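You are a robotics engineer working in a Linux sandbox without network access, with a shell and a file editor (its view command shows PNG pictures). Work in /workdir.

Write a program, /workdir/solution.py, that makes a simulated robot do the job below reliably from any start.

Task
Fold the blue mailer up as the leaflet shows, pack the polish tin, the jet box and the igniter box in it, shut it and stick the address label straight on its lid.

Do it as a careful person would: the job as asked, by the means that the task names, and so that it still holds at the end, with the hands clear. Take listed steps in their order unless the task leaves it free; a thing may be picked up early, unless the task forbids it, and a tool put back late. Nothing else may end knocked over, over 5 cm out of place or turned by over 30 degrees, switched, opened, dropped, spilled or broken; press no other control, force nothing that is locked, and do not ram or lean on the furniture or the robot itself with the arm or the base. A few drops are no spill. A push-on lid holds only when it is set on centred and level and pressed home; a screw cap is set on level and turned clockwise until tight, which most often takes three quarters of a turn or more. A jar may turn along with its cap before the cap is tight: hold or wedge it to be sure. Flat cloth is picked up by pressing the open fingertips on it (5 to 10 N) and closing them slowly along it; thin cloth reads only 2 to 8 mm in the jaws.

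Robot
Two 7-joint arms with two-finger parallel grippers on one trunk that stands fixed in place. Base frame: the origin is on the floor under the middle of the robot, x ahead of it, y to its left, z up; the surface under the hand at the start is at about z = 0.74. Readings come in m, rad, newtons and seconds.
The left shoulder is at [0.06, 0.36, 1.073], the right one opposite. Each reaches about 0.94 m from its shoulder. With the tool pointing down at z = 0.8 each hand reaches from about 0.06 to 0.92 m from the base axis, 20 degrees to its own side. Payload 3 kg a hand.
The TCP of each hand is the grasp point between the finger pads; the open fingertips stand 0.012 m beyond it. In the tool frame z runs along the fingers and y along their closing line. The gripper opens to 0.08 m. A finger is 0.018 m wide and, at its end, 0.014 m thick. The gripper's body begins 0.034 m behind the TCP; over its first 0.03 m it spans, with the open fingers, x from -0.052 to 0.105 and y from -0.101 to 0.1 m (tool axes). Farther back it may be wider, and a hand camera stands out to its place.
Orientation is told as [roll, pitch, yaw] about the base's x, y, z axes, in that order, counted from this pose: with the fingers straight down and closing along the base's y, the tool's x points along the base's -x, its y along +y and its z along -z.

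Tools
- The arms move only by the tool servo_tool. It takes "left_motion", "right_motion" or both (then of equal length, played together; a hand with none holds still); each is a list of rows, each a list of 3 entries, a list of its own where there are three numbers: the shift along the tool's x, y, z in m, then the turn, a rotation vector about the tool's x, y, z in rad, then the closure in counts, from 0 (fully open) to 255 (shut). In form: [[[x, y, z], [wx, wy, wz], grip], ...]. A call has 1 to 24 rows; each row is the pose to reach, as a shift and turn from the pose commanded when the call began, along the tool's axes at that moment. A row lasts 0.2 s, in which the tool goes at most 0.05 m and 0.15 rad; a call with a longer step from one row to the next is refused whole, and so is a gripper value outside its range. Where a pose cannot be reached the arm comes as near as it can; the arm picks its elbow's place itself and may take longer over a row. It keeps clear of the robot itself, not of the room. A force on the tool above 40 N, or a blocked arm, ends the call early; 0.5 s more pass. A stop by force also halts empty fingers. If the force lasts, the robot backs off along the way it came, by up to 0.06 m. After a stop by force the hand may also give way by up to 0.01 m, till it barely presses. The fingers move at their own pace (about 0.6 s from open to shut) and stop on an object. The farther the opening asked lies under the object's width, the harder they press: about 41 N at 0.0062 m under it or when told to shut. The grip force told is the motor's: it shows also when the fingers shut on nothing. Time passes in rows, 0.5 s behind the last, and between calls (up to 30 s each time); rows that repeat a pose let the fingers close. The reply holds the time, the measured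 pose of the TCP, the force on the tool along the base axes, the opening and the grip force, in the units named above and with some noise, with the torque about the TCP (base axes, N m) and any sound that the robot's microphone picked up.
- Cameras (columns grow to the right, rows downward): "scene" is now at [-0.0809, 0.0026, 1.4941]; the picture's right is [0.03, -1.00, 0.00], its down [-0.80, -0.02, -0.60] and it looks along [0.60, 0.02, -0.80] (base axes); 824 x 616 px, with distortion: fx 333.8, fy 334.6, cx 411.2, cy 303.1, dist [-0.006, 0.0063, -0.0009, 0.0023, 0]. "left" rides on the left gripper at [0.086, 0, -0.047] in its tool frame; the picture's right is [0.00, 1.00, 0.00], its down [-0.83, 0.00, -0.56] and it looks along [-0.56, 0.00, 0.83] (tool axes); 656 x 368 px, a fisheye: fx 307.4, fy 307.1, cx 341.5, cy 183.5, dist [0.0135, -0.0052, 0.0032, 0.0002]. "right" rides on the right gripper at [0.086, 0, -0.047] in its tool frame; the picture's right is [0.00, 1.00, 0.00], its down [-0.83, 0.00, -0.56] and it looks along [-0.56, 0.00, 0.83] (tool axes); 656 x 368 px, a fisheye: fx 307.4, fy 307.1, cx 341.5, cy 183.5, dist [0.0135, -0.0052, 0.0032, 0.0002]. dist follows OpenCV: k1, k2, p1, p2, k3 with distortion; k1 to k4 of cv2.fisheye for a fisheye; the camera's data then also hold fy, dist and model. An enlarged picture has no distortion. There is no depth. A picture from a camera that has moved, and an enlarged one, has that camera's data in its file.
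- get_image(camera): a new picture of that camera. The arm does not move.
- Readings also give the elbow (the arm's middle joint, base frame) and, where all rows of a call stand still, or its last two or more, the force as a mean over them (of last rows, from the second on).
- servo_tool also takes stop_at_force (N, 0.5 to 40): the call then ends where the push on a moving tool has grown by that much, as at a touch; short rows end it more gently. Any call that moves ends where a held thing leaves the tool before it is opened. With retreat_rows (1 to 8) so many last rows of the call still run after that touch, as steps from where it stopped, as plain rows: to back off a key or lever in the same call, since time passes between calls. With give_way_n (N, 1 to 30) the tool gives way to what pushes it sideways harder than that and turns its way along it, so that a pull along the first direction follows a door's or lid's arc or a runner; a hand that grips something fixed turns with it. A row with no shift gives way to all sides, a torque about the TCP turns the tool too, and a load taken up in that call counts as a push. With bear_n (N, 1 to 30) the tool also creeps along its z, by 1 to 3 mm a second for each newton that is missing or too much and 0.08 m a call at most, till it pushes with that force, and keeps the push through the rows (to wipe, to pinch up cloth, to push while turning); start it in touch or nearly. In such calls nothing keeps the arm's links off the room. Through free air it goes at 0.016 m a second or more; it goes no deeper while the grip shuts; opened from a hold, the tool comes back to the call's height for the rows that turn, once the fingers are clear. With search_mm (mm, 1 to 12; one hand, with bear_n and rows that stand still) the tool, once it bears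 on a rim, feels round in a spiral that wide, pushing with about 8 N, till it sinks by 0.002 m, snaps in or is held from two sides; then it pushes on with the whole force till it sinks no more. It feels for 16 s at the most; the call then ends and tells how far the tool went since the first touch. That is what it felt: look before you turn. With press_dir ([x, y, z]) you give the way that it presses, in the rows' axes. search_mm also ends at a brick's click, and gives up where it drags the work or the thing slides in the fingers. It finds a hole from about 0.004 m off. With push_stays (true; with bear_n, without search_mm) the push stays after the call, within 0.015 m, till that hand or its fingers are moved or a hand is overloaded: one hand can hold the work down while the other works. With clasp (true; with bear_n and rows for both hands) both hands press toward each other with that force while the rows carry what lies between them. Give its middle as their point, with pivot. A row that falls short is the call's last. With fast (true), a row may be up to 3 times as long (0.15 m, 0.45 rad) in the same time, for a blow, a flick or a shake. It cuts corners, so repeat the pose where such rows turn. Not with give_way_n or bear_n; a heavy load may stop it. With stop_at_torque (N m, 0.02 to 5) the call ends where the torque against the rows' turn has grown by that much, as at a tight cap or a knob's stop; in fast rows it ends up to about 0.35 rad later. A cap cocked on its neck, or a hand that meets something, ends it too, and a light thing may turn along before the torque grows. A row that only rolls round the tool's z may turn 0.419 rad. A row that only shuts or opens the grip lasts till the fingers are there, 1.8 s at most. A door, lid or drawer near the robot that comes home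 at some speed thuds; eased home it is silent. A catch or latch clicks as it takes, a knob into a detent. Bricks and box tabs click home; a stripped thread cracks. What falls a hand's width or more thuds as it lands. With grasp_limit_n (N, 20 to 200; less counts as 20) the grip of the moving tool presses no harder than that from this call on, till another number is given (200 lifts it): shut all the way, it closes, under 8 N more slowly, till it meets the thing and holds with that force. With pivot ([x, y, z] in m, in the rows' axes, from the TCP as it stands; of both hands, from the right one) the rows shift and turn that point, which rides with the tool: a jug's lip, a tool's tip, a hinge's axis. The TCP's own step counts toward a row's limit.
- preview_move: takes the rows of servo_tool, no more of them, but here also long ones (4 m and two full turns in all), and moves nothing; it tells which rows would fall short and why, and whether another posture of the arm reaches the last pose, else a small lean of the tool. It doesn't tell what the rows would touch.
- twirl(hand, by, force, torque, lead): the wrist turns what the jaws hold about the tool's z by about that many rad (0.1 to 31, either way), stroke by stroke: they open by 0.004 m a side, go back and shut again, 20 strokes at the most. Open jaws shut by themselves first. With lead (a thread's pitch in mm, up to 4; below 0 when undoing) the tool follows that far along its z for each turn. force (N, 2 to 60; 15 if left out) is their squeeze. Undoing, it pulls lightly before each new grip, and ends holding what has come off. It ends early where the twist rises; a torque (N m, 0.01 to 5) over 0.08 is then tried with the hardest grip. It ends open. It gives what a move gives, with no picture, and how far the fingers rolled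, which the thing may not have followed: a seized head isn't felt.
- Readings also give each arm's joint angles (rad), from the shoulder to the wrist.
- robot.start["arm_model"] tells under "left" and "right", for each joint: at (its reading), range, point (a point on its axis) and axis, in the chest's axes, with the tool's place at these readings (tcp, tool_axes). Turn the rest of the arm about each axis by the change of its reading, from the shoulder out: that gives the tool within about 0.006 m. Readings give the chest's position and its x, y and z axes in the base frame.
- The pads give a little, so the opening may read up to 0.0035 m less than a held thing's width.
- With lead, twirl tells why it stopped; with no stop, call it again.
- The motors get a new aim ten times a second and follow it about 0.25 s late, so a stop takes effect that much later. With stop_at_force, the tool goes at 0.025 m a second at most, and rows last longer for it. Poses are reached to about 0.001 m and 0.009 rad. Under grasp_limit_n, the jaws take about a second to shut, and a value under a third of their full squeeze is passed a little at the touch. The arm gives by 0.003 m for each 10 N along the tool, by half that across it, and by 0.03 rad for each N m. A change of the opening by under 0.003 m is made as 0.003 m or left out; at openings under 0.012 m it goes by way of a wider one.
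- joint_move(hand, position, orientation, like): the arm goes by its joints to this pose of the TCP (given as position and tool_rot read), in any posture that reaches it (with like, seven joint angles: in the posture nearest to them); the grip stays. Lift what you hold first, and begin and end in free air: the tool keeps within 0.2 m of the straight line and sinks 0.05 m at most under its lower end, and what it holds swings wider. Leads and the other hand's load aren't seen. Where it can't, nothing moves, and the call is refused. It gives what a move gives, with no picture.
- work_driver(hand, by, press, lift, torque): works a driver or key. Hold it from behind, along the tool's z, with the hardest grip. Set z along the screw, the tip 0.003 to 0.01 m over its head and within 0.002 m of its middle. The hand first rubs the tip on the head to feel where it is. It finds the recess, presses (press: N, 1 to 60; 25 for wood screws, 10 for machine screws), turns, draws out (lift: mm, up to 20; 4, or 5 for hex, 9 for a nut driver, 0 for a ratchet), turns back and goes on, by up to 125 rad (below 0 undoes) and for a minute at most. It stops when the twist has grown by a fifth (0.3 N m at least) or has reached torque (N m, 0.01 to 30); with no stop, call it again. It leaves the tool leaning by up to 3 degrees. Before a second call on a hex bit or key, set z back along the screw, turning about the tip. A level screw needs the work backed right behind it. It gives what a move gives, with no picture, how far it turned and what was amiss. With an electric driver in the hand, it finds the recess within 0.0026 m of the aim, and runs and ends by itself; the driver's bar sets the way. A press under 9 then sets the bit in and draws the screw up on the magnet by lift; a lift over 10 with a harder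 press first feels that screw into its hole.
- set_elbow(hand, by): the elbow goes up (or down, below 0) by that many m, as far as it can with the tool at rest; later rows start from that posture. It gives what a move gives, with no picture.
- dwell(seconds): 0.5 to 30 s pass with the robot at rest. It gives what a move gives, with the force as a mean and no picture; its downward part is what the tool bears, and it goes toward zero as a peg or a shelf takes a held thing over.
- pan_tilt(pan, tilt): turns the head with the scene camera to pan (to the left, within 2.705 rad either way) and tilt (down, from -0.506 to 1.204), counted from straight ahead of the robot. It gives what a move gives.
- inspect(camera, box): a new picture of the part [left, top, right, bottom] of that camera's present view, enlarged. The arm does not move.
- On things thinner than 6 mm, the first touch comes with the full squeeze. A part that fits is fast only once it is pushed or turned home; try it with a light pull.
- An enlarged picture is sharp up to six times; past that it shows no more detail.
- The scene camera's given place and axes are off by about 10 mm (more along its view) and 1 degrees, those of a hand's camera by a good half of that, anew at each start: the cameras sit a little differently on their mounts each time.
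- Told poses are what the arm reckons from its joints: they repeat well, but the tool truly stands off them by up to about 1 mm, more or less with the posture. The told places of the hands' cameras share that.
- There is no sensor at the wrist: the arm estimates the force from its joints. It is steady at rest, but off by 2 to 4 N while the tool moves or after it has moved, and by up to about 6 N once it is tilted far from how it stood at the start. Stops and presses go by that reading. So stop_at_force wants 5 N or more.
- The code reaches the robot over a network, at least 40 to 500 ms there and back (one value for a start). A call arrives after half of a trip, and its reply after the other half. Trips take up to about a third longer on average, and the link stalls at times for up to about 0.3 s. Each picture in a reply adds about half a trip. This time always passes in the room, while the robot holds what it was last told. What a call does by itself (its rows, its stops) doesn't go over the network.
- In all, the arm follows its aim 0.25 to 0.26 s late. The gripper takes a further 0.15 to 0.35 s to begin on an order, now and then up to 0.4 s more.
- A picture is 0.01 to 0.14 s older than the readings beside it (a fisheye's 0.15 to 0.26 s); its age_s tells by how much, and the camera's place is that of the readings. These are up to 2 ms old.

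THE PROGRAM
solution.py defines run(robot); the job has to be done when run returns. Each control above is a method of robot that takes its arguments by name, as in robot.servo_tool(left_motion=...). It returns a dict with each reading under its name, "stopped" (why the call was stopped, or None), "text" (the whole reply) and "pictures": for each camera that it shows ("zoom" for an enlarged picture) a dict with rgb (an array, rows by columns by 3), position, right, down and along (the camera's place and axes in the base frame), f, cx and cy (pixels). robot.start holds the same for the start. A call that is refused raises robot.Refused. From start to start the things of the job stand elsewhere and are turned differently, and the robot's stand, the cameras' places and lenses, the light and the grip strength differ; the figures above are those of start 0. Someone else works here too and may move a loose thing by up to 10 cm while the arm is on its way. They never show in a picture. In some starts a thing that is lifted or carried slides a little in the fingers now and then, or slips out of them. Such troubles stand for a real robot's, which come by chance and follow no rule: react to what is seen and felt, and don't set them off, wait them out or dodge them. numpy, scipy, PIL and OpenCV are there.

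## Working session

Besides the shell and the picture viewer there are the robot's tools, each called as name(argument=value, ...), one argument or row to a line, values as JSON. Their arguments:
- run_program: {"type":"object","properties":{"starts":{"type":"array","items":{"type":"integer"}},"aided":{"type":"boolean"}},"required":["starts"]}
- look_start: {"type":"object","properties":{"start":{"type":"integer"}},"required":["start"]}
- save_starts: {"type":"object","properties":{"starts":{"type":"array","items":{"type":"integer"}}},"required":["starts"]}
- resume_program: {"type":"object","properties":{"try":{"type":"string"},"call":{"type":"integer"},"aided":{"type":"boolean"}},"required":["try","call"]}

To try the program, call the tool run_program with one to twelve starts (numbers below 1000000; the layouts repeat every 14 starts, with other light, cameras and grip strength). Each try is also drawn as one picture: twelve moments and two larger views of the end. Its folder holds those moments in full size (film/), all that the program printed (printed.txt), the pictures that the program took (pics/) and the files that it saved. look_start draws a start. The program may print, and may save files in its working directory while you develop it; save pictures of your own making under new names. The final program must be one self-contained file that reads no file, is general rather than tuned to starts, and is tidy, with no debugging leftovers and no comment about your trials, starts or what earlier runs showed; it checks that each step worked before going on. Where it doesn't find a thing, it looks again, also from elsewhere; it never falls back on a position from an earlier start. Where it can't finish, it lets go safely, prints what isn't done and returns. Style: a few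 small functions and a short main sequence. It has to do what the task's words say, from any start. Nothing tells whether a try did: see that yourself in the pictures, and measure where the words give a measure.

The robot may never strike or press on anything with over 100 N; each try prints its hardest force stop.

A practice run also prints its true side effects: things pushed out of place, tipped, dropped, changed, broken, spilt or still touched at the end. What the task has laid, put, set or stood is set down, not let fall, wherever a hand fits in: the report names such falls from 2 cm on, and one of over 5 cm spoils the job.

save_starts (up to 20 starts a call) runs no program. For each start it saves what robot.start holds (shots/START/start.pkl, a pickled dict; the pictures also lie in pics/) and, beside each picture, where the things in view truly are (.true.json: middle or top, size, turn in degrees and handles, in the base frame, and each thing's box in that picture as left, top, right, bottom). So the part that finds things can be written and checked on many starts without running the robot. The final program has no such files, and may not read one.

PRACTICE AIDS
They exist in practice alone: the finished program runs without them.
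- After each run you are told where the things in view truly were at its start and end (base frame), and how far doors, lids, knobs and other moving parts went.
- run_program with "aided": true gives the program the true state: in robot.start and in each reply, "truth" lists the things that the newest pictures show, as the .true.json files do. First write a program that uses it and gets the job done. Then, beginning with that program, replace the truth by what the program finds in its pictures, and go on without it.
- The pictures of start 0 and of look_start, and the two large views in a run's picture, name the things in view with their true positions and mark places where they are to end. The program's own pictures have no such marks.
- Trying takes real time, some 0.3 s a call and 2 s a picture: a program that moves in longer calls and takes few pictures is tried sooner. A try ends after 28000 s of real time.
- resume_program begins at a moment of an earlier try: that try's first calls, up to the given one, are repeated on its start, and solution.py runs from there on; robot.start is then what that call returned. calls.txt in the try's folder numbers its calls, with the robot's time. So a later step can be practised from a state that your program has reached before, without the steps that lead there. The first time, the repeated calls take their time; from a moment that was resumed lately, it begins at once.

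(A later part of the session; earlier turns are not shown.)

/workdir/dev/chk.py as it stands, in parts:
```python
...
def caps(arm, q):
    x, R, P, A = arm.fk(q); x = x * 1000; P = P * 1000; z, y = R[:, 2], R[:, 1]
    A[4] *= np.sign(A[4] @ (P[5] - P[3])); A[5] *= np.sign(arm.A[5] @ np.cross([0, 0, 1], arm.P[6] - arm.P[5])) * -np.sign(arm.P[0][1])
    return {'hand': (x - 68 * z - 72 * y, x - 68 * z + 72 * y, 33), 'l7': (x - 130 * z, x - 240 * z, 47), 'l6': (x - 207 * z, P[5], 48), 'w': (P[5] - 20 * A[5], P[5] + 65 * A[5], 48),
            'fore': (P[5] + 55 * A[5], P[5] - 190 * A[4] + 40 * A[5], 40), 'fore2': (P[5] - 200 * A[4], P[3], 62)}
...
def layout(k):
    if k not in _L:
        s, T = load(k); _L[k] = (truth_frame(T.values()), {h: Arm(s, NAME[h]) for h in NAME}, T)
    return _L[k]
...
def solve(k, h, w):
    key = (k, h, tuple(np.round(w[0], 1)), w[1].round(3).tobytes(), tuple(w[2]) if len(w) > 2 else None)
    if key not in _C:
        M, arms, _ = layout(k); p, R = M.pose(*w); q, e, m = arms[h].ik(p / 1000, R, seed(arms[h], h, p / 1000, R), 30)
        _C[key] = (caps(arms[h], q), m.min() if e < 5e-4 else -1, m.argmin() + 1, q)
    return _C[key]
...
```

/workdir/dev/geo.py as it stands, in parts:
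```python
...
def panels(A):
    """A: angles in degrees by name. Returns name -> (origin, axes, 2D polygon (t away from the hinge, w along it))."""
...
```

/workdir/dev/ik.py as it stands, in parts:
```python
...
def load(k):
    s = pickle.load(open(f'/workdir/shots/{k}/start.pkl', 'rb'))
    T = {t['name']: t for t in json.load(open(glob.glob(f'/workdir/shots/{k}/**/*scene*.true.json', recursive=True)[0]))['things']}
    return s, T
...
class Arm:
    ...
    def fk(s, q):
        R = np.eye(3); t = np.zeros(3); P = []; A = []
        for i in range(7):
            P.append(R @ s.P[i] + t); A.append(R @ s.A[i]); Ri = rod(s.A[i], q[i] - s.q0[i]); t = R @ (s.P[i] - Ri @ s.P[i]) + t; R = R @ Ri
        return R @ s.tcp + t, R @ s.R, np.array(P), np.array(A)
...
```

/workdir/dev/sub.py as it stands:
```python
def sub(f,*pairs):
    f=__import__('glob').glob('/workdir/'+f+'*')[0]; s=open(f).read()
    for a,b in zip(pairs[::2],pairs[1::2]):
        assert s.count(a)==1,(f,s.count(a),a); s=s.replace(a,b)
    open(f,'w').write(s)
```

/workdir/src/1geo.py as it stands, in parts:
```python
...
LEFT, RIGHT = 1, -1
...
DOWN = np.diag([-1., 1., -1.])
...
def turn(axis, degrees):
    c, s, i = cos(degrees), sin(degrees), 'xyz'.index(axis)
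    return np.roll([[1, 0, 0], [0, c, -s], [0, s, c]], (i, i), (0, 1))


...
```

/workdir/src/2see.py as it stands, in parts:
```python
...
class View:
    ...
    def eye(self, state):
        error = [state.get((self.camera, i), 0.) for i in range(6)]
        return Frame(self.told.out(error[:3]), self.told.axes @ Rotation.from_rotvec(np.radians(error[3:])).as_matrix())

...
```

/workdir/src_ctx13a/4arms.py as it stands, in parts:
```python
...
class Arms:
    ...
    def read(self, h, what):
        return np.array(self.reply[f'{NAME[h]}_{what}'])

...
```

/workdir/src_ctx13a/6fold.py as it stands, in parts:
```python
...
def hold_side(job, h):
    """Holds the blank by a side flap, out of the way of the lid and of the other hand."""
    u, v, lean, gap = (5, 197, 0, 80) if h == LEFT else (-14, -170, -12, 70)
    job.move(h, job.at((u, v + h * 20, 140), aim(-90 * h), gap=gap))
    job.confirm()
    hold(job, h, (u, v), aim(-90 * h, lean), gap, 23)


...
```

```bash
cd /workdir; ls runs/122_start40 runs/122_start40/pics runs/122_start40/film; cat dev/chk.py | head -80; cat dev/geo.py | head -80
```

```text
runs/122_start40:
calls.txt
film
film.png
log.pkl
pics
printed.txt
solution.py

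runs/122_start40/film:
00_0s.png
01_11s.png
02_23s.png
03_35s.png
04_50s.png
05_62s.png
06_76s.png
07_88s.png
08_100s.png
09_113s.png
10_127s.png
11_138s.png

runs/122_start40/pics:
093_zoom.json
093_zoom.png
096_zoom.json
096_zoom.png
098_zoom.json
098_zoom.png
100_zoom.json
100_zoom.png
102_zoom.json
102_zoom.png
"""Local checks: reach, arm-arm clearance, hand vs card."""
import sys; sys.path.insert(0, '/workdir/dev')
from ik import *
import geo
exec(open('/workdir/dev/core.py').read()); exec(open('/workdir/dev/dbg.py').read())
def seg(a, b, c, d):
    s = np.linspace(0, 1, 14)[:, None]; P, Q = a + (b - a) * s, c + (d - c) * s
    return np.linalg.norm(P[:, None] - Q[None], axis=2).min()
def caps(arm, q):
    x, R, P, A = arm.fk(q); x = x * 1000; P = P * 1000; z, y = R[:, 2], R[:, 1]
    A[4] *= np.sign(A[4] @ (P[5] - P[3])); A[5] *= np.sign(arm.A[5] @ np.cross([0, 0, 1], arm.P[6] - arm.P[5])) * -np.sign(arm.P[0][1])
    return {'hand': (x - 68 * z - 72 * y, x - 68 * z + 72 * y, 33), 'l7': (x - 130 * z, x - 240 * z, 47), 'l6': (x - 207 * z, P[5], 48), 'w': (P[5] - 20 * A[5], P[5] + 65 * A[5], 48),
            'fore': (P[5] + 55 * A[5], P[5] - 190 * A[4] + 40 * A[5], 40), 'fore2': (P[5] - 200 * A[4], P[3], 62)}
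_L = {}
def layout(k):
    if k not in _L:
        s, T = load(k); _L[k] = (truth_frame(T.values()), {h: Arm(s, NAME[h]) for h in NAME}, T)
    return _L[k]
def seed(arm, h, p, R):
    q = arm.q0.copy(); d = p[:2] - arm.P[0][:2]; az = np.arctan2(d[1], d[0]); yaw = np.degrees(np.arctan2(-R[1, 0], -R[0, 0]))
    mid = arm.lim[6].mean(); j7 = (-h * (az - np.radians(yaw)) - mid + np.pi) % (2 * np.pi) - np.pi + mid
    return np.array([-h * az, .2, 0, 2.0, 0, 1.0, np.clip(j7, *arm.lim[6])])
def check(tag, poses, angles=None, gaps={}, layouts=(0, 4, 8, 10, 13, 1), limit=5, skip=()):
    """poses: hand -> (tip uvh, R, point)"""
    worst = (9, None); near = (999,); bad = []
    for k in layouts:
        M, arms, _ = layout(k); C = {}
        for h, w in poses.items():
            p, R = M.pose(*w); q, e, m = arms[h].ik(p / 1000, R, seed(arms[h], h, p / 1000, R)); C[h] = caps(arms[h], q)
            if e > 5e-4: bad.append(f'{NAME[h][0]}{k}')
            elif m.min() < worst[0]: worst = (round(m.min(), 2), f'{NAME[h][0]}{k}j{m.argmin() + 1}')
        if len(C) == 2: near = min(near, min((round(seg(*a[:2], *b[:2]) - a[2] - b[2]), k, n, m) for n, a in C[LEFT].items() for m, b in C[RIGHT].items()))
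    F = Frame([0, 0, 0], 0); H = {h: geo.place(geo.hand_parts(gaps.get(h, 0)), *F.pose(*w)) for h, w in poses.items()}; hits = []
    if angles is not None:
        S = geo.solids(angles)
        for h in H: hits += [(NAME[h][0], float(d), a, b) for d, a, b in geo.clear(H[h], S, limit, skip) if not (a[:3] == 'pad' and abs(d) < .3)]
    if len(H) == 2: hits += [('lr', float(d), a, b) for d, a, b in geo.clear(H[LEFT], H[RIGHT], limit) if b != 'table']
    print(tag, 'UNREACH ' + ','.join(bad) if bad else '', 'margin %s %s' % worst, near if len(near) > 1 else '', ' '.join('%s:%s/%s=%.0f' % (h, a, b, d) for h, d, a, b in hits))
    return H
def picture(scenes, views=((0, 35), (90, 5), (0, 89.9)), size=330):
    rows = [np.hstack([geo.draw([(geo.solids(A), (90, 140, 220))] + [(G, (235, 235, 225) if h == LEFT else (240, 200, 170)) for h, G in H.items()], v, size) for v in views]) for H, A in scenes]
    cv2.imwrite('/workdir/a.png', np.vstack(rows)[..., ::-1])
_C = {}
def solve(k, h, w):
    key = (k, h, tuple(np.round(w[0], 1)), w[1].round(3).tobytes(), tuple(w[2]) if len(w) > 2 else None)
    if key not in _C:
        M, arms, _ = layout(k); p, R = M.pose(*w); q, e, m = arms[h].ik(p / 1000, R, seed(arms[h], h, p / 1000, R), 30)
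        _C[key] = (caps(arms[h], q), m.min() if e < 5e-4 else -1, m.argmin() + 1, q)
    return _C[key]
def score(poses, layouts):
    mm, dd = 9, 999
    for k in layouts:
        S = {h: solve(k, h, w) for h, w in poses.items()}; mm = min(mm, *[s[1] for s in S.values()])
        if len(S) == 2: dd = min(dd, min(seg(*a[:2], *b[:2]) - a[2] - b[2] for a in S[LEFT][0].values() for b in S[RIGHT][0].values()))
    return round(mm, 2), round(dd)
"""Local geometry model: hand, arm, mailer; distances and drawing (mm, mailer frame)."""
import numpy as np, cv2, pickle, itertools
from scipy.spatial.transform import Rotation as Rot
from scipy.spatial import ConvexHull
def box(x, y, z): return np.array(list(itertools.product(x, y, z)), float)
def ring(r, z, n=12, c=(0, 0)): return np.array([[c[0] + r * np.cos(a), c[1] + r * np.sin(a), k] for a in np.arange(n) * 2 * np.pi / n for k in z])
def hand_parts(o):
    P = {}
    for s, n in ((1, '+'), (-1, '-')):
        y = lambda a, b: (s * (o / 2 + a), s * (o / 2 + b))
        P['pad' + n] = box((-9, 9), y(0, 14), (-8, 12))
        P['shank' + n] = np.vstack([box((-9, 9), y(8, 15), (-8,)), box((-10.5, 10.5), y(12, 26), (-26, -36))])
    P['body'] = np.vstack([box((-18, 18), (-94, 94), (-34,)), box((-20, 20), (-101, 101), (-42,)), box((-30, 30), (-92, 92), (-88, -100)), box((-20, 20), (-100, 100), (-100,))])
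    P['block'] = box((-53, -30), (-16, 16), (-50, -90))
    c, a, d = np.array([86, 0, -47.]), np.array([-.56, 0, .83]), np.array([-.83, 0, -.56])
    P['cam'] = np.array([c + i * a + j * d + [0, k, 0] for i in (-28, -2) for j in (-12, 12) for k in (-12, 12)])
    P['stalk'] = np.vstack([box((28,), (-6, 6), (-98, -86)), box((90,), (-6, 6), (-74, -62))])
    P['wrist'] = ring(45, (-112, -200))
    P['knob'] = box((-28, 24), (-88, -30), (-110, -160))
    P['plug'] = box((-12, 12), (40, 100), (-100, -135))
    return P
def pan(pts): return np.array(pts, float)
EAR = [(0, -28.5), (4, -29.5), (53, -29.5), (56, -26.5), (56, 15), (32, 27), (0, 28.5)]
def panels(A):
    """A: angles in degrees by name. Returns name -> (origin, axes, 2D polygon (t away from the hinge, w along it))."""
    g = lambda n: np.radians(A.get(n, 0)); out = {}
    def child(par, at, d, ang, name, poly):
        o, X = par; e = X @ np.array([d[0], d[1], 0.]); n = X[:, 2]; w = np.cross(n, e)
        Y = np.column_stack([e * np.cos(ang) + n * np.sin(ang), w, n * np.cos(ang) - e * np.sin(ang)])
        f = (o + X @ np.array([at[0], at[1], 0.]), Y); out[name] = (*f, pan(poly)); return f
    rect = lambda t, w: [(0, -w), (t, -w), (t, w), (0, w)]
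    base = (np.array([0, 0, 1.5]), np.eye(3)); out['base'] = (*base, pan([(-61.5, -98), (61.5, -98), (61.5, 98), (-61.5, 98)]))
    fw = child(base, (-61.5, 0), (-1, 0), g('FW'), 'FW', rect(62.5, 96.5)); bw = child(base, (61.5, 0), (1, 0), g('BW'), 'BW', rect(63, 96.5))
    lid = child(bw, (63, 0), (1, 0), g('lid'), 'lid', rect(119.6, 88.5))
    child(lid, (119.6, 0), (1, 0), g('TF'), 'TF', [(0, -83), (40, -83), (51, -76), (56, -62), (56, 62), (51, 76), (40, 83), (0, 83)])
    for s, n in ((1, 'L'), (-1, 'R')):
        child(fw, (32.2, -s * 95), (0, -s), g(n + 'FE'), n + 'FE', [(t, s * w) for t, w in EAR])
        child(bw, (32.2, s * 95), (0, s), g(n + 'BE'), n + 'BE', [(t, -s * w) for t, w in EAR])
        child(lid, (0, s * 87), (0, s), g(n + 'LW'), n + 'LW', [(t, -s * w) for t, w in [(0, 3), (10, 4), (20, 10), (37, 28), (53, 54), (53, 96), (0, 115)]])
        ow = child(base, (0, s * 98.3), (0, s), g(n + 'OW'), n + 'OW', rect(63.1, 63.5))
        wt = child(ow, (63.1, 0), (1, 0), g(n + 'WT'), n + 'WT', rect(6.8, 59.5))
        child(wt, (6.8, 0), (1, 0), g(n + 'IW'), n + 'IW', [(0, -59.5), (62, -57), (65, -45), (65, 45), (62, 57), (0, 59.5)])
    return out
def solids(A): return {n: np.array([o + X @ [t, w, k] for t, w in P for k in (-1.5, 1.5)]) for n, (o, X, P) in panels(A).items()}
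def place(parts, p, R): return {n: v @ R.T + p for n, v in parts.items()}
_dirs = np.random.default_rng(0).normal(size=(150, 3)); _dirs /= np.linalg.norm(_dirs, axis=1)[:, None]
def dist(a, b):
    """signed distance of two convex point sets"""
    ca, cb = a.mean(0), b.mean(0); D = (a[:, None] - b[None]).reshape(-1, 3)
    lo = (D @ _dirs.T).min(0).max()
    if lo > 25: return lo
    return ConvexHull(D, qhull_options='QJ').equations[:, 3].max()
def clear(H, S, limit=6, skip=()):
    r = []
    for n, a in H.items():
        if a[:, 2].min() < limit and not n.startswith('pad'): r.append((round(a[:, 2].min(), 1), n, 'table'))
        for m, b in S.items():
            if (n[:3], m) in skip: continue
            d = dist(a, b)
            if d < limit: r.append((round(d, 1), n, m))
    return sorted(r)
def draw(groups, view, size=420, span=520, centre=(0, 0, 90)):
    az, el = np.radians(view); f = np.array([np.cos(el) * np.cos(az), np.cos(el) * np.sin(az), -np.sin(el)]); r = np.array([np.sin(az), -np.cos(az), 0]); dn = np.cross(f, r)
    im = np.full((size, size, 3), 255, np.uint8); Z = np.full((size, size), 1e9); yy, xx = np.mgrid[:size, :size]
    for G, col in groups:
        for v in G.values():
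            q = (v - centre) @ np.column_stack([r, dn, f]) * size / span + [size / 2, size / 2, 0]; h = ConvexHull(q, qhull_options='QJ')
            for s, e in zip(h.simplices, h.equations):
                if e[2] > -1e-3: continue
                m = np.zeros((size, size), np.uint8); cv2.fillConvexPoly(m, np.round(q[s, :2]).astype(np.int32), 1); m = m > 0
                z = np.clip(-(e[0] * xx[m] + e[1] * yy[m] + e[3]) / e[2], q[s, 2].min(), q[s, 2].max()); k = z < Z[m]
                idx = (yy[m][k], xx[m][k]); Z[idx] = z[k]; im[idx] = np.array(col) * (.62 + .38 * (e[:3] @ [-.35, -.6, -.72]))
    return im
```

```bash
cd /workdir; cat dev/ik.py; python3 -c "
from PIL import Image
import glob
f=sorted(glob.glob('runs/122_start40/pics/*.png'))
ims=[Image.open(x).resize((620,465)) for x in f[1:5]]
W=Image.new('RGB',(1240,930))
for i,m in enumerate(ims): W.paste(m,((i%2)*620,(i//2)*465))
W.save('a.png')"
```

```text
import numpy as np, pickle, json, glob
from scipy.spatial.transform import Rotation as Rot
def load(k):
    s = pickle.load(open(f'/workdir/shots/{k}/start.pkl', 'rb'))
    T = {t['name']: t for t in json.load(open(glob.glob(f'/workdir/shots/{k}/**/*scene*.true.json', recursive=True)[0]))['things']}
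    return s, T
def rod(a, t):
    K = np.array([[0, -a[2], a[1]], [a[2], 0, -a[0]], [-a[1], a[0], 0]]); return np.eye(3) + np.sin(t) * K + (1 - np.cos(t)) * K @ K
class Arm:
    def __init__(s, start, h):
        m = start['arm_model'][h]; c = np.array(start['chest position'])
        s.q0 = np.array(m['at']); s.lim = np.array(m['range']); s.P = np.array(m['point']) + c; s.A = np.array(m['axis']); s.A /= np.linalg.norm(s.A, axis=1)[:, None]
        s.tcp = np.array(m['tcp']) + c; s.R = Rot.from_matrix(np.array(m['tool_axes']).T).as_matrix()
    def fk(s, q):
        R = np.eye(3); t = np.zeros(3); P = []; A = []
        for i in range(7):
            P.append(R @ s.P[i] + t); A.append(R @ s.A[i]); Ri = rod(s.A[i], q[i] - s.q0[i]); t = R @ (s.P[i] - Ri @ s.P[i]) + t; R = R @ Ri
        return R @ s.tcp + t, R @ s.R, np.array(P), np.array(A)
    def ik(s, p, R, q, n=60):
        q = q.copy(); mid = s.lim.mean(1); half = np.diff(s.lim)[:, 0] / 2
        for it in range(n):
            x, Q, P, A = s.fk(q); e = np.r_[p - x, .3 * Rot.from_matrix(R @ Q.T).as_rotvec()]
            if np.linalg.norm(e) < 1e-4 and it > 3: break
            J = np.vstack([np.cross(A, x - P).T, .3 * A.T]); Ji = J.T @ np.linalg.inv(J @ J.T + 1e-4 * np.eye(6))
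            g = -.15 * ((q - mid) / half) ** 5; g[2] -= .02 * q[2]
            d = Ji @ e + (np.eye(7) - np.linalg.pinv(J) @ J) @ g; q = np.clip(q + d * min(1, .25 / (abs(d).max() + 1e-9)), s.lim[:, 0], s.lim[:, 1])
        return q, np.linalg.norm(e), (half - abs(q - mid))
```

View /workdir/a.png

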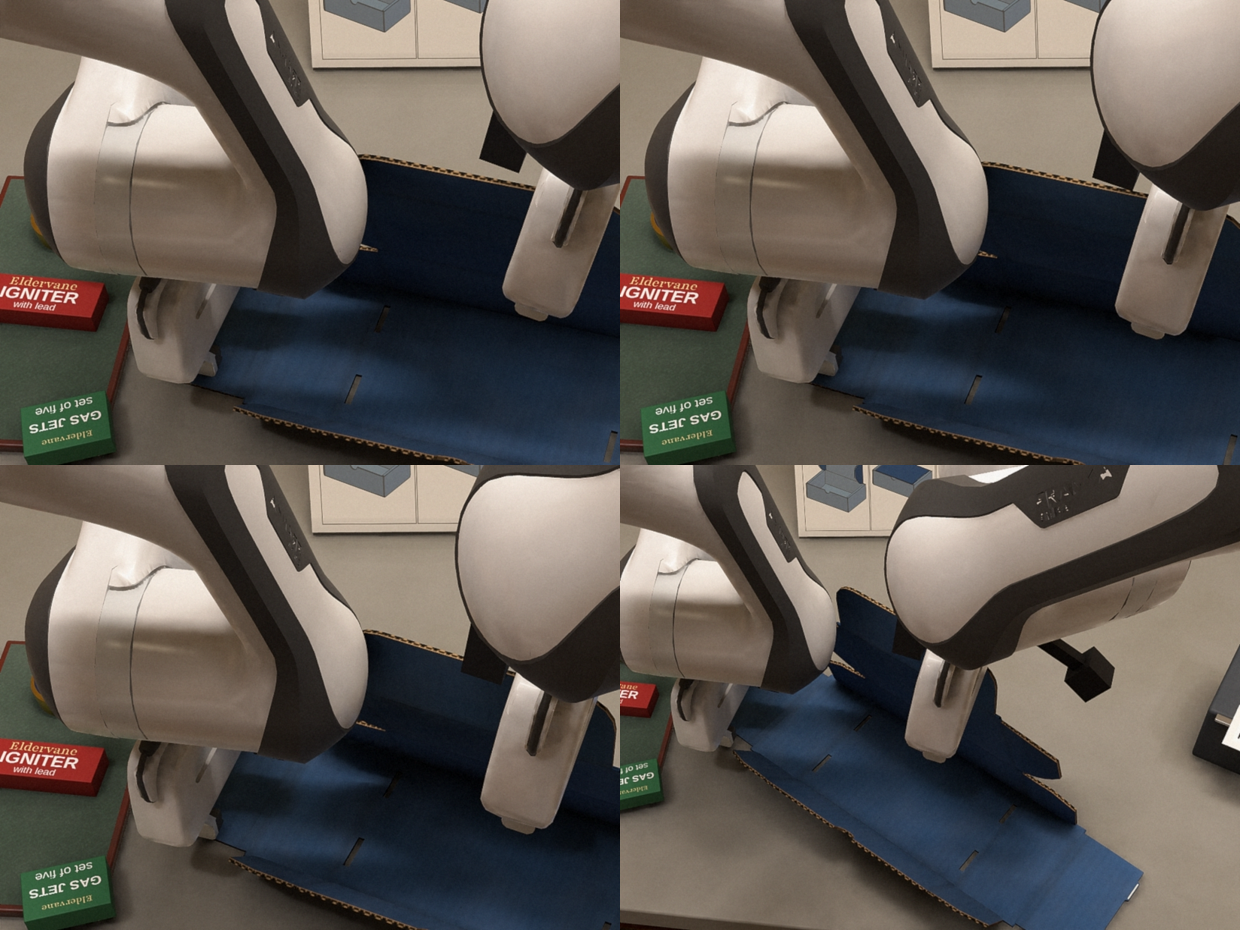

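```bash
cd /workdir; cat > dev/wr.py <<'E'
import sys; sys.path.insert(0,'/workdir/dev')
exec(open('/workdir/dev/chk.py').read())
def flap(a):
    S=geo.panels({'BW':a}); pts=[]
    for n in ('TF','LLW','lid'):
        o,X,P=S[n]
        for p,q in zip(P,np.roll(P,-1,0)):
            pts+= [o+X@[*(p+(q-p)*k),0] for k in np.linspace(0,1,8)]
    return np.array(pts)
FL={a:flap(a) for a in range(80,141,5)}
def dseg(P,a,b):
    t=np.clip((P-a)@(b-a)/((b-a)@(b-a)),0,1); return np.linalg.norm(P-a-t[:,None]*(b-a),axis=1).min()
def clearance(C,o,yaw):
    R=turn('z',yaw)
    return min((round(dseg(P@R.T+o,c[0],c[1])-c[2]),n,a) for a,P in FL.items() for n,c in C.items() if n!='hand')
if __name__=='__main__':
  for d in sorted(glob.glob('/workdir/runs/1[012]*')):
    try: L=pickle.load(open(d+'/log.pkl','rb'))
    except Exception: continue
    cs=[c for c in L['calls'] if any('overfold_back' in w for w in c['where']) and any('push_lid' in w for w in c['where'])]
    if not cs: continue
    k=int(d.split('start')[1])%14; arm=layout(k)[1][LEFT]; c=cs[0]; q=np.array(c['left_joint angles']); b=c['box']
    C=caps(arm,q); x=arm.fk(q)[0]*1000; off=np.array(c['left_position'])*1000-x
    C={n:(v[0]+off,v[1]+off,v[2]) for n,v in C.items()}
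    print(d.split('/')[-1],[round(b[k]) for k in ('x','y','yaw')],q.round(2),off.round(),clearance(C,np.array([b['x'],b['y'],740]),b['yaw']), np.linalg.norm(cs[-1]['right_force']).round())
E
python3 dev/wr.py
```

```text
110_start25 [497, -34, 1] [ 0.53  0.49 -0.08  2.41  0.16  0.25 -1.24] [0. 0. 1.] (9, 'l7', 110) 3.0
110_start27 [513, -3, 1] [ 0.23  0.49  0.09  2.4  -0.18  0.26 -1.08] [ 0. -0.  1.] (9, 'l7', 110) 1.0
110_start28 [497, 22, 3] [ 0.27  0.45  0.03  2.49 -0.06  0.2  -1.17] [-0. -0.  0.] (10, 'l7', 110) 2.0
115_start29 [499, -54, 1] [ 0.28  0.51  0.14  2.37 -0.24  0.28 -0.93] [0. 0. 0.] (10, 'l7', 110) 2.0
115_start30 [495, -31, 2] [ 0.24  0.48  0.13  2.42 -0.25  0.25 -0.94] [-0. -1. -0.] (10, 'l7', 110) 3.0
115_start31 [491, 3, 3] [ 0.45  0.45 -0.06  2.5   0.16  0.2  -1.28] [1. 0. 0.] (9, 'l7', 110) 3.0
115_start32 [479, 58, 0] [ 0.44  0.43 -0.13  2.54  0.32  0.18 -1.56] [-0.  1.  0.] (10, 'l7', 110) 2.0
115_start33 [472, 45, -5] [ 0.22  0.44  0.04  2.51 -0.07  0.19 -1.34] [-1. -0. -0.] (10, 'l7', 110) 2.0
115_start34 [517, -2, 1] [ 0.12  0.5   0.17  2.38 -0.31  0.27 -0.97] [-1. -1. -0.] (10, 'l7', 110) 2.0
121_start35 [493, 7, 3] [ 0.25  0.45  0.07  2.49 -0.15  0.2  -1.05] [-0. -0.  0.] (10, 'l7', 110) 3.0
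121_start36 [461, -103, -2] [ 0.64  0.5  -0.05  2.38  0.1   0.26 -1.1 ] [ 0. -0.  1.] (10, 'l7', 110) 4.0
121_start37 [496, -6, 3] [ 0.16  0.47  0.15  2.46 -0.31  0.23 -0.92] [-1. -0.  0.] (9, 'l7', 110) 2.0
121_start38 [495, 72, 4] [ 0.35  0.43 -0.09  2.55  0.21  0.17 -1.45] [-1.  0.  0.] (9, 'l7', 110) 2.0
121_start39 [499, -32, 0] [ 0.53  0.49 -0.09  2.4   0.16  0.26 -1.28] [-1.  1. -0.] (12, 'l7', 110) 1.0
121_start40 [475, 74, -8] [ 0.37  0.46 -0.12  2.48  0.26  0.22 -1.7 ] [-1. -0.  0.] (3, 'w', 120) 2.0
121_start41 [519, -1, 1] [ 0.22  0.5   0.09  2.38 -0.16  0.26 -1.09] [-1.  0. -0.] (11, 'l7', 110) 3.0
121_start42 [497, 22, 3] [ 0.41  0.45 -0.06  2.5   0.14  0.2  -1.31] [ 0. -1.  1.] (9, 'l7', 110) 2.0
```

```bash
cd /workdir; cat > dev/wr2.py <<'E'
__name__='x'
exec(open('/workdir/dev/wr.py').read())
def aim3(yaw=0, lean=0, roll=0): return turn('z', yaw) @ turn('y', lean) @ turn('x', roll) @ DOWN
def ik3(arm,p,R,q,j3):
    q=q.copy(); q[2]=j3; free=[0,1,3,4,5,6]
    for it in range(60):
        x,Q,P,A=arm.fk(q); e=np.r_[p-x,.3*Rot.from_matrix(R@Q.T).as_rotvec()]
        if np.linalg.norm(e)<1e-5: break
        J=np.vstack([np.cross(A,x-P).T,.3*A.T])[:,free]; d=np.linalg.solve(J.T@J+1e-6*np.eye(6),J.T@e); q[free]+=d*min(1,.15/abs(d).max())
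    return q
arm=layout(12)[1][LEFT]; print(arm.lim.round(2))
for v,lean,roll in ((197,0,0),(212,0,0),(197,-6,0),(205,-4,0),(212,-4,0),(197,-10,0)):
  print(v,lean,roll)
  for b in ((475,74,-8),(495,72,4),(479,58,0),(461,-103,-2),(519,-1,1)):
    out=[]
    for j3 in (-.15,0,.15):
        T=aim3(-90,lean,roll); B=turn('z',b[2]); o=np.array([b[0],b[1],740.]); p=o+B@(np.array([5,v,3.6])-T@[0,0,12])
        q=ik3(arm,p/1000,B@T,np.array([.3,.46,0,2.48,0,.22,-1.4]),j3); C=caps(arm,q); l7=clearance({'l7':C.pop('l7')},o,b[2])
        out.append('j5 %.2f j6 %.2f j7 %.2f %s %d'%(q[4],q[5],q[6],clearance(C,o,b[2])[:2],l7[0]))
    print('  ',b,' | '.join(out))
E
python3 dev/wr2.py
```

```text
[[-2.86  2.86]
 [-1.73  1.73]
 [-2.86  2.86]
 [ 0.1   3.04]
 [-2.86  2.86]
 [-0.58  3.12]
 [-3.65  2.08]]
197 0 0
   (475, 74, -8) j5 0.31 j6 0.22 j7 -1.74 (1, 'w') 10 | j5 -0.00 j6 0.20 j7 -1.51 (22, 'w') 10 | j5 -0.31 j6 0.22 j7 -1.28 (42, 'l6') 10
   (495, 72, 4) j5 0.35 j6 0.18 j7 -1.55 (18, 'w') 10 | j5 -0.00 j6 0.16 j7 -1.29 (42, 'l6') 10 | j5 -0.35 j6 0.18 j7 -1.03 (42, 'l6') 10
   (479, 58, 0) j5 0.35 j6 0.18 j7 -1.59 (15, 'w') 10 | j5 -0.00 j6 0.17 j7 -1.33 (39, 'w') 10 | j5 -0.35 j6 0.18 j7 -1.07 (42, 'l6') 10
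   (461, -103, -2) j5 0.27 j6 0.28 j7 -1.23 (42, 'l6') 10 | j5 -0.00 j6 0.27 j7 -1.03 (42, 'l6') 10 | j5 -0.27 j6 0.28 j7 -0.84 (42, 'l6') 10
   (519, -1, 1) j5 0.27 j6 0.27 j7 -1.41 (31, 'w') 10 | j5 -0.00 j6 0.26 j7 -1.21 (42, 'l6') 10 | j5 -0.27 j6 0.27 j7 -1.01 (42, 'l6') 10
212 0 0
   (475, 74, -8) j5 0.31 j6 0.22 j7 -1.77 (10, 'w') 25 | j5 -0.00 j6 0.20 j7 -1.54 (31, 'w') 25 | j5 -0.31 j6 0.22 j7 -1.31 (52, 'l6') 25
   (495, 72, 4) j5 0.36 j6 0.17 j7 -1.59 (27, 'w') 25 | j5 -0.00 j6 0.16 j7 -1.32 (52, 'l6') 25 | j5 -0.36 j6 0.17 j7 -1.05 (52, 'l6') 25
   (479, 58, 0) j5 0.36 j6 0.18 j7 -1.63 (24, 'w') 25 | j5 -0.00 j6 0.16 j7 -1.36 (49, 'w') 25 | j5 -0.36 j6 0.18 j7 -1.09 (52, 'l6') 25
   (461, -103, -2) j5 0.27 j6 0.26 j7 -1.26 (52, 'l6') 25 | j5 -0.00 j6 0.25 j7 -1.06 (52, 'l6') 25 | j5 -0.28 j6 0.26 j7 -0.86 (52, 'l6') 25
   (519, -1, 1) j5 0.27 j6 0.26 j7 -1.44 (41, 'w') 25 | j5 -0.00 j6 0.25 j7 -1.24 (52, 'l6') 25 | j5 -0.28 j6 0.26 j7 -1.04 (52, 'l6') 25
197 -6 0
   (475, 74, -8) j5 0.67 j6 0.27 j7 -2.08 (0, 'w') 25 | j5 0.47 j6 0.23 j7 -1.93 (9, 'w') 25 | j5 0.20 j6 0.20 j7 -1.73 (24, 'w') 25
   (495, 72, 4) j5 0.81 j6 0.22 j7 -1.97 (6, 'w') 25 | j5 0.61 j6 0.17 j7 -1.83 (17, 'w') 25 | j5 0.30 j6 0.13 j7 -1.59 (36, 'w') 25
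   (479, 58, 0) j5 0.79 j6 0.23 j7 -2.00 (5, 'w') 25 | j5 0.59 j6 0.18 j7 -1.85 (15, 'w') 25 | j5 0.29 j6 0.14 j7 -1.62 (34, 'w') 25
   (461, -103, -2) j5 0.66 j6 0.26 j7 -1.59 (37, 'w') 25 | j5 0.43 j6 0.21 j7 -1.42 (52, 'w') 25 | j5 0.11 j6 0.19 j7 -1.18 (57, 'l6') 25
   (519, -1, 1) j5 0.65 j6 0.28 j7 -1.75 (22, 'w') 25 | j5 0.43 j6 0.24 j7 -1.60 (36, 'w') 25 | j5 0.13 j6 0.21 j7 -1.38 (55, 'w') 25
205 -4 0
   (475, 74, -8) j5 0.57 j6 0.25 j7 -2.00 (3, 'w') 28 | j5 0.33 j6 0.22 j7 -1.82 (16, 'w') 28 | j5 0.02 j6 0.20 j7 -1.59 (36, 'w') 28
   (495, 72, 4) j5 0.69 j6 0.20 j7 -1.87 (13, 'w') 28 | j5 0.44 j6 0.16 j7 -1.69 (27, 'w') 28 | j5 0.05 j6 0.13 j7 -1.40 (53, 'w') 28
   (479, 58, 0) j5 0.68 j6 0.21 j7 -1.90 (11, 'w') 28 | j5 0.43 j6 0.16 j7 -1.72 (25, 'w') 28 | j5 0.05 j6 0.14 j7 -1.44 (50, 'w') 28
   (461, -103, -2) j5 0.54 j6 0.25 j7 -1.49 (45, 'w') 28 | j5 0.28 j6 0.22 j7 -1.30 (58, 'l6') 28 | j5 -0.04 j6 0.20 j7 -1.06 (58, 'l6') 28
   (519, -1, 1) j5 0.53 j6 0.27 j7 -1.66 (29, 'w') 28 | j5 0.29 j6 0.23 j7 -1.48 (45, 'w') 28 | j5 -0.02 j6 0.22 j7 -1.26 (58, 'l6') 28
212 -4 0
   (475, 74, -8) j5 0.57 j6 0.25 j7 -2.01 (8, 'w') 35 | j5 0.33 j6 0.22 j7 -1.84 (21, 'w') 35 | j5 0.02 j6 0.20 j7 -1.61 (40, 'w') 35
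   (495, 72, 4) j5 0.69 j6 0.20 j7 -1.89 (17, 'w') 35 | j5 0.44 j6 0.16 j7 -1.71 (31, 'w') 35 | j5 0.05 j6 0.13 j7 -1.42 (58, 'w') 35
   (479, 58, 0) j5 0.68 j6 0.21 j7 -1.92 (15, 'w') 35 | j5 0.43 j6 0.16 j7 -1.74 (29, 'w') 35 | j5 0.05 j6 0.14 j7 -1.46 (54, 'w') 35
   (461, -103, -2) j5 0.55 j6 0.25 j7 -1.51 (49, 'w') 35 | j5 0.29 j6 0.21 j7 -1.32 (63, 'l6') 35 | j5 -0.04 j6 0.20 j7 -1.07 (63, 'l6') 35
   (519, -1, 1) j5 0.54 j6 0.27 j7 -1.68 (34, 'w') 35 | j5 0.29 j6 0.23 j7 -1.50 (50, 'w') 35 | j5 -0.02 j6 0.22 j7 -1.27 (63, 'l6') 35
197 -10 0
   (475, 74, -8) j5 0.83 j6 0.33 j7 -2.23 (8, 'w') 35 | j5 0.68 j6 0.28 j7 -2.13 (14, 'w') 35 | j5 0.48 j6 0.24 j7 -1.99 (21, 'w') 35
   (495, 72, 4) j5 1.00 j6 0.27 j7 -2.16 (12, 'w') 35 | j5 0.87 j6 0.22 j7 -2.07 (16, 'w') 35 | j5 0.68 j6 0.17 j7 -1.94 (24, 'w') 35
   (479, 58, 0) j5 0.98 j6 0.28 j7 -2.18 (11, 'w') 35 | j5 0.84 j6 0.22 j7 -2.09 (15, 'w') 35 | j5 0.66 j6 0.17 j7 -1.96 (23, 'w') 35
   (461, -103, -2) j5 0.90 j6 0.27 j7 -1.81 (33, 'w') 35 | j5 0.73 j6 0.22 j7 -1.69 (42, 'w') 35 | j5 0.48 j6 0.17 j7 -1.51 (58, 'w') 35
   (519, -1, 1) j5 0.85 j6 0.31 j7 -1.95 (23, 'w') 35 | j5 0.68 j6 0.26 j7 -1.84 (32, 'w') 35 | j5 0.46 j6 0.21 j7 -1.67 (44, 'w') 35
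```

```bash
cd /workdir; sed -i 's/for v,lean,roll in .*/for v,lean,roll in ((215,2,0),(215,3,0),(215,5,0),(215,3,5),(215,3,-5)):/' dev/wr2.py; python3 dev/wr2.py | tail -30
```

```text
215 2 0
   (475, 74, -8) j5 0.15 j6 0.21 j7 -1.63 (18, 'w') 23 | j5 -0.17 j6 0.21 j7 -1.40 (40, 'w') 23 | j5 -0.45 j6 0.23 j7 -1.19 (49, 'l6') 23
   (495, 72, 4) j5 0.16 j6 0.17 j7 -1.43 (37, 'w') 23 | j5 -0.20 j6 0.17 j7 -1.16 (49, 'l6') 23 | j5 -0.49 j6 0.20 j7 -0.94 (49, 'l6') 23
   (479, 58, 0) j5 0.16 j6 0.17 j7 -1.46 (34, 'w') 23 | j5 -0.20 j6 0.18 j7 -1.19 (49, 'l6') 23 | j5 -0.49 j6 0.21 j7 -0.98 (49, 'l6') 23
   (461, -103, -2) j5 0.15 j6 0.28 j7 -1.15 (49, 'l6') 23 | j5 -0.11 j6 0.28 j7 -0.96 (49, 'l6') 23 | j5 -0.36 j6 0.30 j7 -0.79 (49, 'l6') 23
   (519, -1, 1) j5 0.14 j6 0.27 j7 -1.33 (47, 'w') 23 | j5 -0.12 j6 0.27 j7 -1.13 (49, 'l6') 23 | j5 -0.37 j6 0.29 j7 -0.95 (49, 'l6') 23
215 3 0
   (475, 74, -8) j5 0.06 j6 0.20 j7 -1.56 (21, 'w') 20 | j5 -0.25 j6 0.21 j7 -1.32 (44, 'w') 20 | j5 -0.51 j6 0.25 j7 -1.13 (46, 'l6') 20
   (495, 72, 4) j5 0.06 j6 0.18 j7 -1.34 (43, 'w') 20 | j5 -0.28 j6 0.19 j7 -1.09 (46, 'l6') 20 | j5 -0.54 j6 0.22 j7 -0.89 (46, 'l6') 20
   (479, 58, 0) j5 0.06 j6 0.18 j7 -1.37 (39, 'w') 20 | j5 -0.28 j6 0.19 j7 -1.12 (46, 'l6') 20 | j5 -0.55 j6 0.22 j7 -0.93 (46, 'l6') 20
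   (461, -103, -2) j5 0.09 j6 0.29 j7 -1.10 (46, 'l6') 20 | j5 -0.16 j6 0.29 j7 -0.92 (46, 'l6') 20 | j5 -0.39 j6 0.32 j7 -0.75 (46, 'l6') 20
   (519, -1, 1) j5 0.08 j6 0.28 j7 -1.27 (46, 'l6') 20 | j5 -0.18 j6 0.28 j7 -1.08 (46, 'l6') 20 | j5 -0.41 j6 0.31 j7 -0.91 (46, 'l6') 20
215 5 0
   (475, 74, -8) j5 -0.11 j6 0.21 j7 -1.41 (28, 'w') 15 | j5 -0.39 j6 0.23 j7 -1.20 (40, 'l6') 15 | j5 -0.61 j6 0.27 j7 -1.04 (40, 'l6') 15
   (495, 72, 4) j5 -0.12 j6 0.19 j7 -1.18 (40, 'l6') 15 | j5 -0.41 j6 0.22 j7 -0.97 (40, 'l6') 15 | j5 -0.62 j6 0.26 j7 -0.81 (40, 'l6') 15
   (479, 58, 0) j5 -0.13 j6 0.19 j7 -1.21 (40, 'l6') 15 | j5 -0.41 j6 0.22 j7 -1.00 (40, 'l6') 15 | j5 -0.63 j6 0.25 j7 -0.84 (40, 'l6') 15
   (461, -103, -2) j5 -0.01 j6 0.32 j7 -1.01 (40, 'l6') 15 | j5 -0.24 j6 0.33 j7 -0.84 (40, 'l6') 15 | j5 -0.44 j6 0.36 j7 -0.70 (40, 'l6') 15
   (519, -1, 1) j5 -0.04 j6 0.30 j7 -1.17 (40, 'l6') 15 | j5 -0.27 j6 0.31 j7 -0.99 (40, 'l6') 15 | j5 -0.48 j6 0.34 j7 -0.84 (40, 'l6') 15
215 3 5
   (475, 74, -8) j5 0.10 j6 0.06 j7 -1.58 (22, 'w') 20 | j5 -0.53 j6 0.09 j7 -1.10 (49, 'l6') 20 | j5 -0.82 j6 0.15 j7 -0.88 (49, 'l6') 20
   (495, 72, 4) j5 -0.24 j6 0.05 j7 -1.09 (49, 'l6') 20 | j5 -0.72 j6 0.10 j7 -0.72 (49, 'l6') 20 | j5 -0.94 j6 0.15 j7 -0.56 (49, 'l6') 20
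   (479, 58, 0) j5 -0.19 j6 0.04 j7 -1.16 (49, 'l6') 20 | j5 -0.71 j6 0.09 j7 -0.77 (49, 'l6') 20 | j5 -0.93 j6 0.15 j7 -0.60 (49, 'l6') 20
   (461, -103, -2) j5 -0.11 j6 0.17 j7 -0.92 (49, 'l6') 20 | j5 -0.45 j6 0.20 j7 -0.67 (49, 'l6') 20 | j5 -0.68 j6 0.25 j7 -0.50 (49, 'l6') 20
   (519, -1, 1) j5 -0.07 j6 0.15 j7 -1.14 (49, 'l6') 20 | j5 -0.44 j6 0.17 j7 -0.86 (49, 'l6') 20 | j5 -0.70 j6 0.22 j7 -0.67 (49, 'l6') 20
215 3 -5
   (475, 74, -8) j5 0.06 j6 0.34 j7 -1.56 (18, 'w') 20 | j5 -0.15 j6 0.34 j7 -1.41 (33, 'w') 20 | j5 -0.35 j6 0.36 j7 -1.26 (42, 'l6') 20
   (495, 72, 4) j5 0.12 j6 0.31 j7 -1.39 (34, 'w') 20 | j5 -0.10 j6 0.31 j7 -1.24 (42, 'l6') 20 | j5 -0.31 j6 0.33 j7 -1.09 (42, 'l6') 20
   (479, 58, 0) j5 0.11 j6 0.31 j7 -1.42 (32, 'w') 20 | j5 -0.11 j6 0.31 j7 -1.26 (42, 'l6') 20 | j5 -0.32 j6 0.33 j7 -1.11 (42, 'l6') 20
   (461, -103, -2) j5 0.18 j6 0.41 j7 -1.19 (42, 'l6') 20 | j5 -0.01 j6 0.41 j7 -1.05 (42, 'l6') 20 | j5 -0.20 j6 0.42 j7 -0.92 (42, 'l6') 20
   (519, -1, 1) j5 0.14 j6 0.41 j7 -1.33 (41, 'w') 20 | j5 -0.05 j6 0.41 j7 -1.19 (42, 'l6') 20 | j5 -0.24 j6 0.42 j7 -1.06 (42, 'l6') 20
```

```bash
cd /workdir; python3 - <<'E'
exec(open('dev/sub.py').read())
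sub('src/6',"(5, 197, 0, 80) if h == LEFT","(5, 206, 3, 80) if h == LEFT")
E
python3 dev/dry2.py 12 10 4 8 | cut -c1-170; ./build resume=121_start40:3 tries
```

```text
12 [426.0, 80.0, 0.0] [468, 80, -8] [471, 52, -8] [490, 0, 2] [490, 0, 2] [490, 0, 2] [493, 39, 4]
10 [418.0, 77.0, -1.0] [483, 68, 0] [474, 11, -6] [490, 0, 2] [490, 0, 2] [490, 0, 2] [490, 36, 2]
4 [522.0, 85.0, -10.0] [474, 63, 0] [480, 46, -1] [490, 0, 2] [490, 0, 2] [490, 0, 2] [489, 86, 4]
8 [366.0, -165.0, -1.0] [461, -100, -3] [490, -32, 2] [497, -28, 0] [490, -27, 2] [490, -27, 2] [490, 0, 2]
raise_front:612 r joint 0.22 j4 in 10,12
raise_front:628>check_hinge:603>park:421 r joint 0.21 j4 in 8,10,12
overfold_front:726 l joint 0.22 j4 in 12,4,10
fold_front_ear:743 l joint 0.17 j4 in 4,10,12
fold_front_ear:746 l body/LBE 3  in all
fold_front_ear:747 l body/LBE 1  in all
fold_front_ear:743 r joint 0.11 j4 in 8,12,4
fold_front_ear:746 r body/RBE 3  in all
fold_front_ear:747 r body/RBE 1  in all
fold_side:848>latch_wall:833 l body/LFE -4  in all
fold_side:846>lift_side:795 r joint 0.2 j4 in 10,12
fold_side:848>latch_wall:833 r body/RFE -3  in all
pack:942>pick:914>approach:902 l joint 0.15 j4 in 12,10,8
pack:942>pick:917 l joint 0.13 j4 in 8,10,12
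pack:942>pick:918 l joint 0.17 j4 in 8,10,12
pack:942>pick:922 l joint 0.15 j4 in 8,10,12
pack:943>put_in:929 l joint 0.18 j4 in 12,8,10
pack:943>put_in:935 l body/RWT 1  in all
pack:943>put_in:935 l body/RIW 3  in all
pack:943>put_in:935 l body/ROW 3  in all
stick_label:1091>peel_label:1056 r joint 0.1 j4 in 12,4
stick_label:1091>peel_label:1057 r joint 0.2 j5 in 4,12
stick_label:1091>peel_label:1059 r joint 0.23 j5 in 4,12
stick_label:1091>peel_label:1060 r joint 0.19 j4 in 12
stick_label:1093>lay_label:1068 r joint 0.22 j4 in 12,8
crease_back:654>pinch_front:634 r joint 0.24 j4 in 10
stick_label:1091>peel_label:1058 r joint 0.24 j5 in 4
raise_front:611>hold_base:580 r joint 0.2 j4 in 8
raise_front:612 l joint 0.23 j4 in 8
raise_front:627>leave:595 r joint 0.24 j4 in 8
raise_front:628>check_hinge:603>park:421 l joint 0.24 j4 in 8
crease_back:653>hold_base:580 r joint 0.2 j4 in 8
crease_back:654>pinch_front:634 l joint 0.24 j4 in 8
crease_back:656 r joint 0.23 j4 in 8
fold_back_ear:711 arms 19 w/w in 8
fold_front_ear:749>check_hinge:603>park:421 r joint 0.24 j4 in 8
pack:942>pick:918 l pad+/board 3  in 8
calls, rows (315, 2357)
resume 121_start40 call 63
```

run_program(
  starts=[40],
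  aided=true,
)

```text
start 40: the program ran to its end; ended at 132 s after 79 calls; force stops 3, the hardest at 40 N; side effects: none; picture: runs/123_start40/film.png
truly, at the start (base frame, m): blue mailer middle [0.426, 0.08, 0.741], turned -90.0 degrees; polish tin middle [0.575, 0.406, 0.757], turned -86.0 degrees; blue mailer inside top [0.43, 0.08, 0.743], turned -90.0 degrees; jet box middle [0.391, 0.349, 0.757], turned 112.0 degrees; igniter box middle [0.495, 0.401, 0.757], turned -90.0 degrees; address label middle [0.494, -0.261, 0.815], turned -113.0 degrees; blue mailer right back ear middle [0.518, -0.042, 0.741], turned to 0.0 degrees (shut 90.0, open 0.0); blue mailer right lid wing middle [0.612, -0.03, 0.741], turned to 0.0 degrees (shut 90.0, open 0.0); blue mailer back wall middle [0.519, 0.08, 0.741], turned to -0.0 degrees (shut 90.0, open 0.0); blue mailer right outer wall middle [0.426, -0.05, 0.741], turned to 0.0 degrees (shut 90.0, open 0.0); blue mailer lid middle [0.61, 0.08, 0.741], turned to -0.0 degrees (shut 90.0, open 0.0); blue mailer right wall top middle [0.426, -0.085, 0.741], turned to 0.0 degrees (shut 90.0, open 0.0); blue mailer left inner wall middle [0.425, 0.279, 0.741], turned to 0.0 degrees (shut 90.0, open 0.0); blue mailer right inner wall middle [0.426, -0.119, 0.741], turned to 0.0 degrees (shut 90.0, open 0.0); blue mailer left wall top middle [0.425, 0.245, 0.741], turned to 0.0 degrees (shut 90.0, open 0.0); spares board middle [0.503, 0.401, 0.744], turned -86.0 degrees
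truly, at the end (base frame, m): blue mailer middle [0.427, 0.08, 0.741], turned -90.0 degrees; polish tin middle [0.575, 0.406, 0.757], turned -86.0 degrees; blue mailer inside top [0.431, 0.08, 0.743], turned -90.0 degrees; jet box middle [0.391, 0.349, 0.757], turned 109.0 degrees; igniter box middle [0.495, 0.401, 0.757], turned -90.0 degrees; address label middle [0.494, -0.261, 0.815], turned -113.0 degrees; label feeder middle [0.527, -0.275, 0.777], turned -113.0 degrees; spares board middle [0.503, 0.401, 0.744], turned -86.0 degrees; blue mailer left inner wall middle [0.426, 0.279, 0.741], turned to 0.0 degrees (shut 90.0, open 0.0); blue mailer left wall top middle [0.426, 0.245, 0.742], turned to -0.0 degrees (shut 90.0, open 0.0); blue mailer left outer wall middle [0.426, 0.21, 0.742], turned to 0.0 degrees (shut 90.0, open 0.0); blue mailer left back ear middle [0.518, 0.202, 0.742], turned to 0.0 degrees (shut 90.0, open 0.0); blue mailer left front ear middle [0.335, 0.202, 0.742], turned to -0.0 degrees (shut 90.0, open 0.0); blue mailer left lid wing middle [0.612, 0.191, 0.742], turned to 0.0 degrees (shut 90.0, open 0.0); blue mailer right inner wall middle [0.427, -0.119, 0.742], turned to 0.0 degrees (shut 90.0, open 0.0); blue mailer right wall top middle [0.427, -0.085, 0.742], turned to 0.0 degrees (shut 90.0, open 0.0)
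truly, parts that move: blue mailer right back ear turns from 90 (shut) to 0 (open) degrees: 0 at the start, 0 to 0 on the way, 0 at the end; blue mailer right lid wing turns from 90 (shut) to 0 (open) degrees: 0 at the start, 0 to 0 on the way, 0 at the end; blue mailer back wall turns from 90 (shut) to 0 (open) degrees: -0 at the start, -0 to -0 on the way, 0 at the end; blue mailer right outer wall turns from 90 (shut) to 0 (open) degrees: 0 at the start, 0 to 0 on the way, 0 at the end; blue mailer lid turns from 90 (shut) to 0 (open) degrees: -0 at the start, -0 to -0 on the way, -0 at the end; blue mailer right wall top turns from 90 (shut) to 0 (open) degrees: 0 at the start, 0 to 0 on the way, 0 at the end; blue mailer left inner wall turns from 90 (shut) to 0 (open) degrees: 0 at the start, 0 to 0.2 on the way, 0 at the end; blue mailer right inner wall turns from 90 (shut) to 0 (open) degrees: 0 at the start, 0 to 0 on the way, 0 at the end
 #3@63Trouble: the mailer was moved
 (394 104 -10) ERR -31.7 24.3 z-0.7 y-10.0 ;  STOP 78 ['hold:574', 'hold_side:590'] row 6 (left hand): the force on th
Trouble: stopped in row 6 (left hand): the force on the tool passed its limit at 40 N (the readings are from after the stop); the commanded pose is now the measured one
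 (377 80 0) ERR -48.8 -0.5 z-0.7 y0.4 ; (426 80 0)  BW-0;Trouble: the back wall stands at -0 degrees only
  ;  STOP 118 ['push_lid:682', 'overfold_back:690'] row 20 (right hand): the force on 
Trouble: stopped in row 20 (right hand): the force on the tool passed its limit at 40 N (the readings are from after the stop); the commanded pose is now the measured one
  ;  STOP 134 ['push_lid:682', 'overfold_back:690'] row 20 (right hand): the force on 
Trouble: stopped in row 20 (right hand): the force on the tool passed its limit at 40 N (the readings are from after the stop); the commanded pose is now the measured one
Not done: fold the back wall over, fold the right back ear in, fold the left back ear in, fold the front wall over, fold the left front ear in, fold the right front ear in, fold the left side wall, fold the right side wall, pack the polish tin, pack the jet box, pack the igniter box, set the mailer clear of the label feeder, fold the left wing in, shut the lid, stick the label on
```

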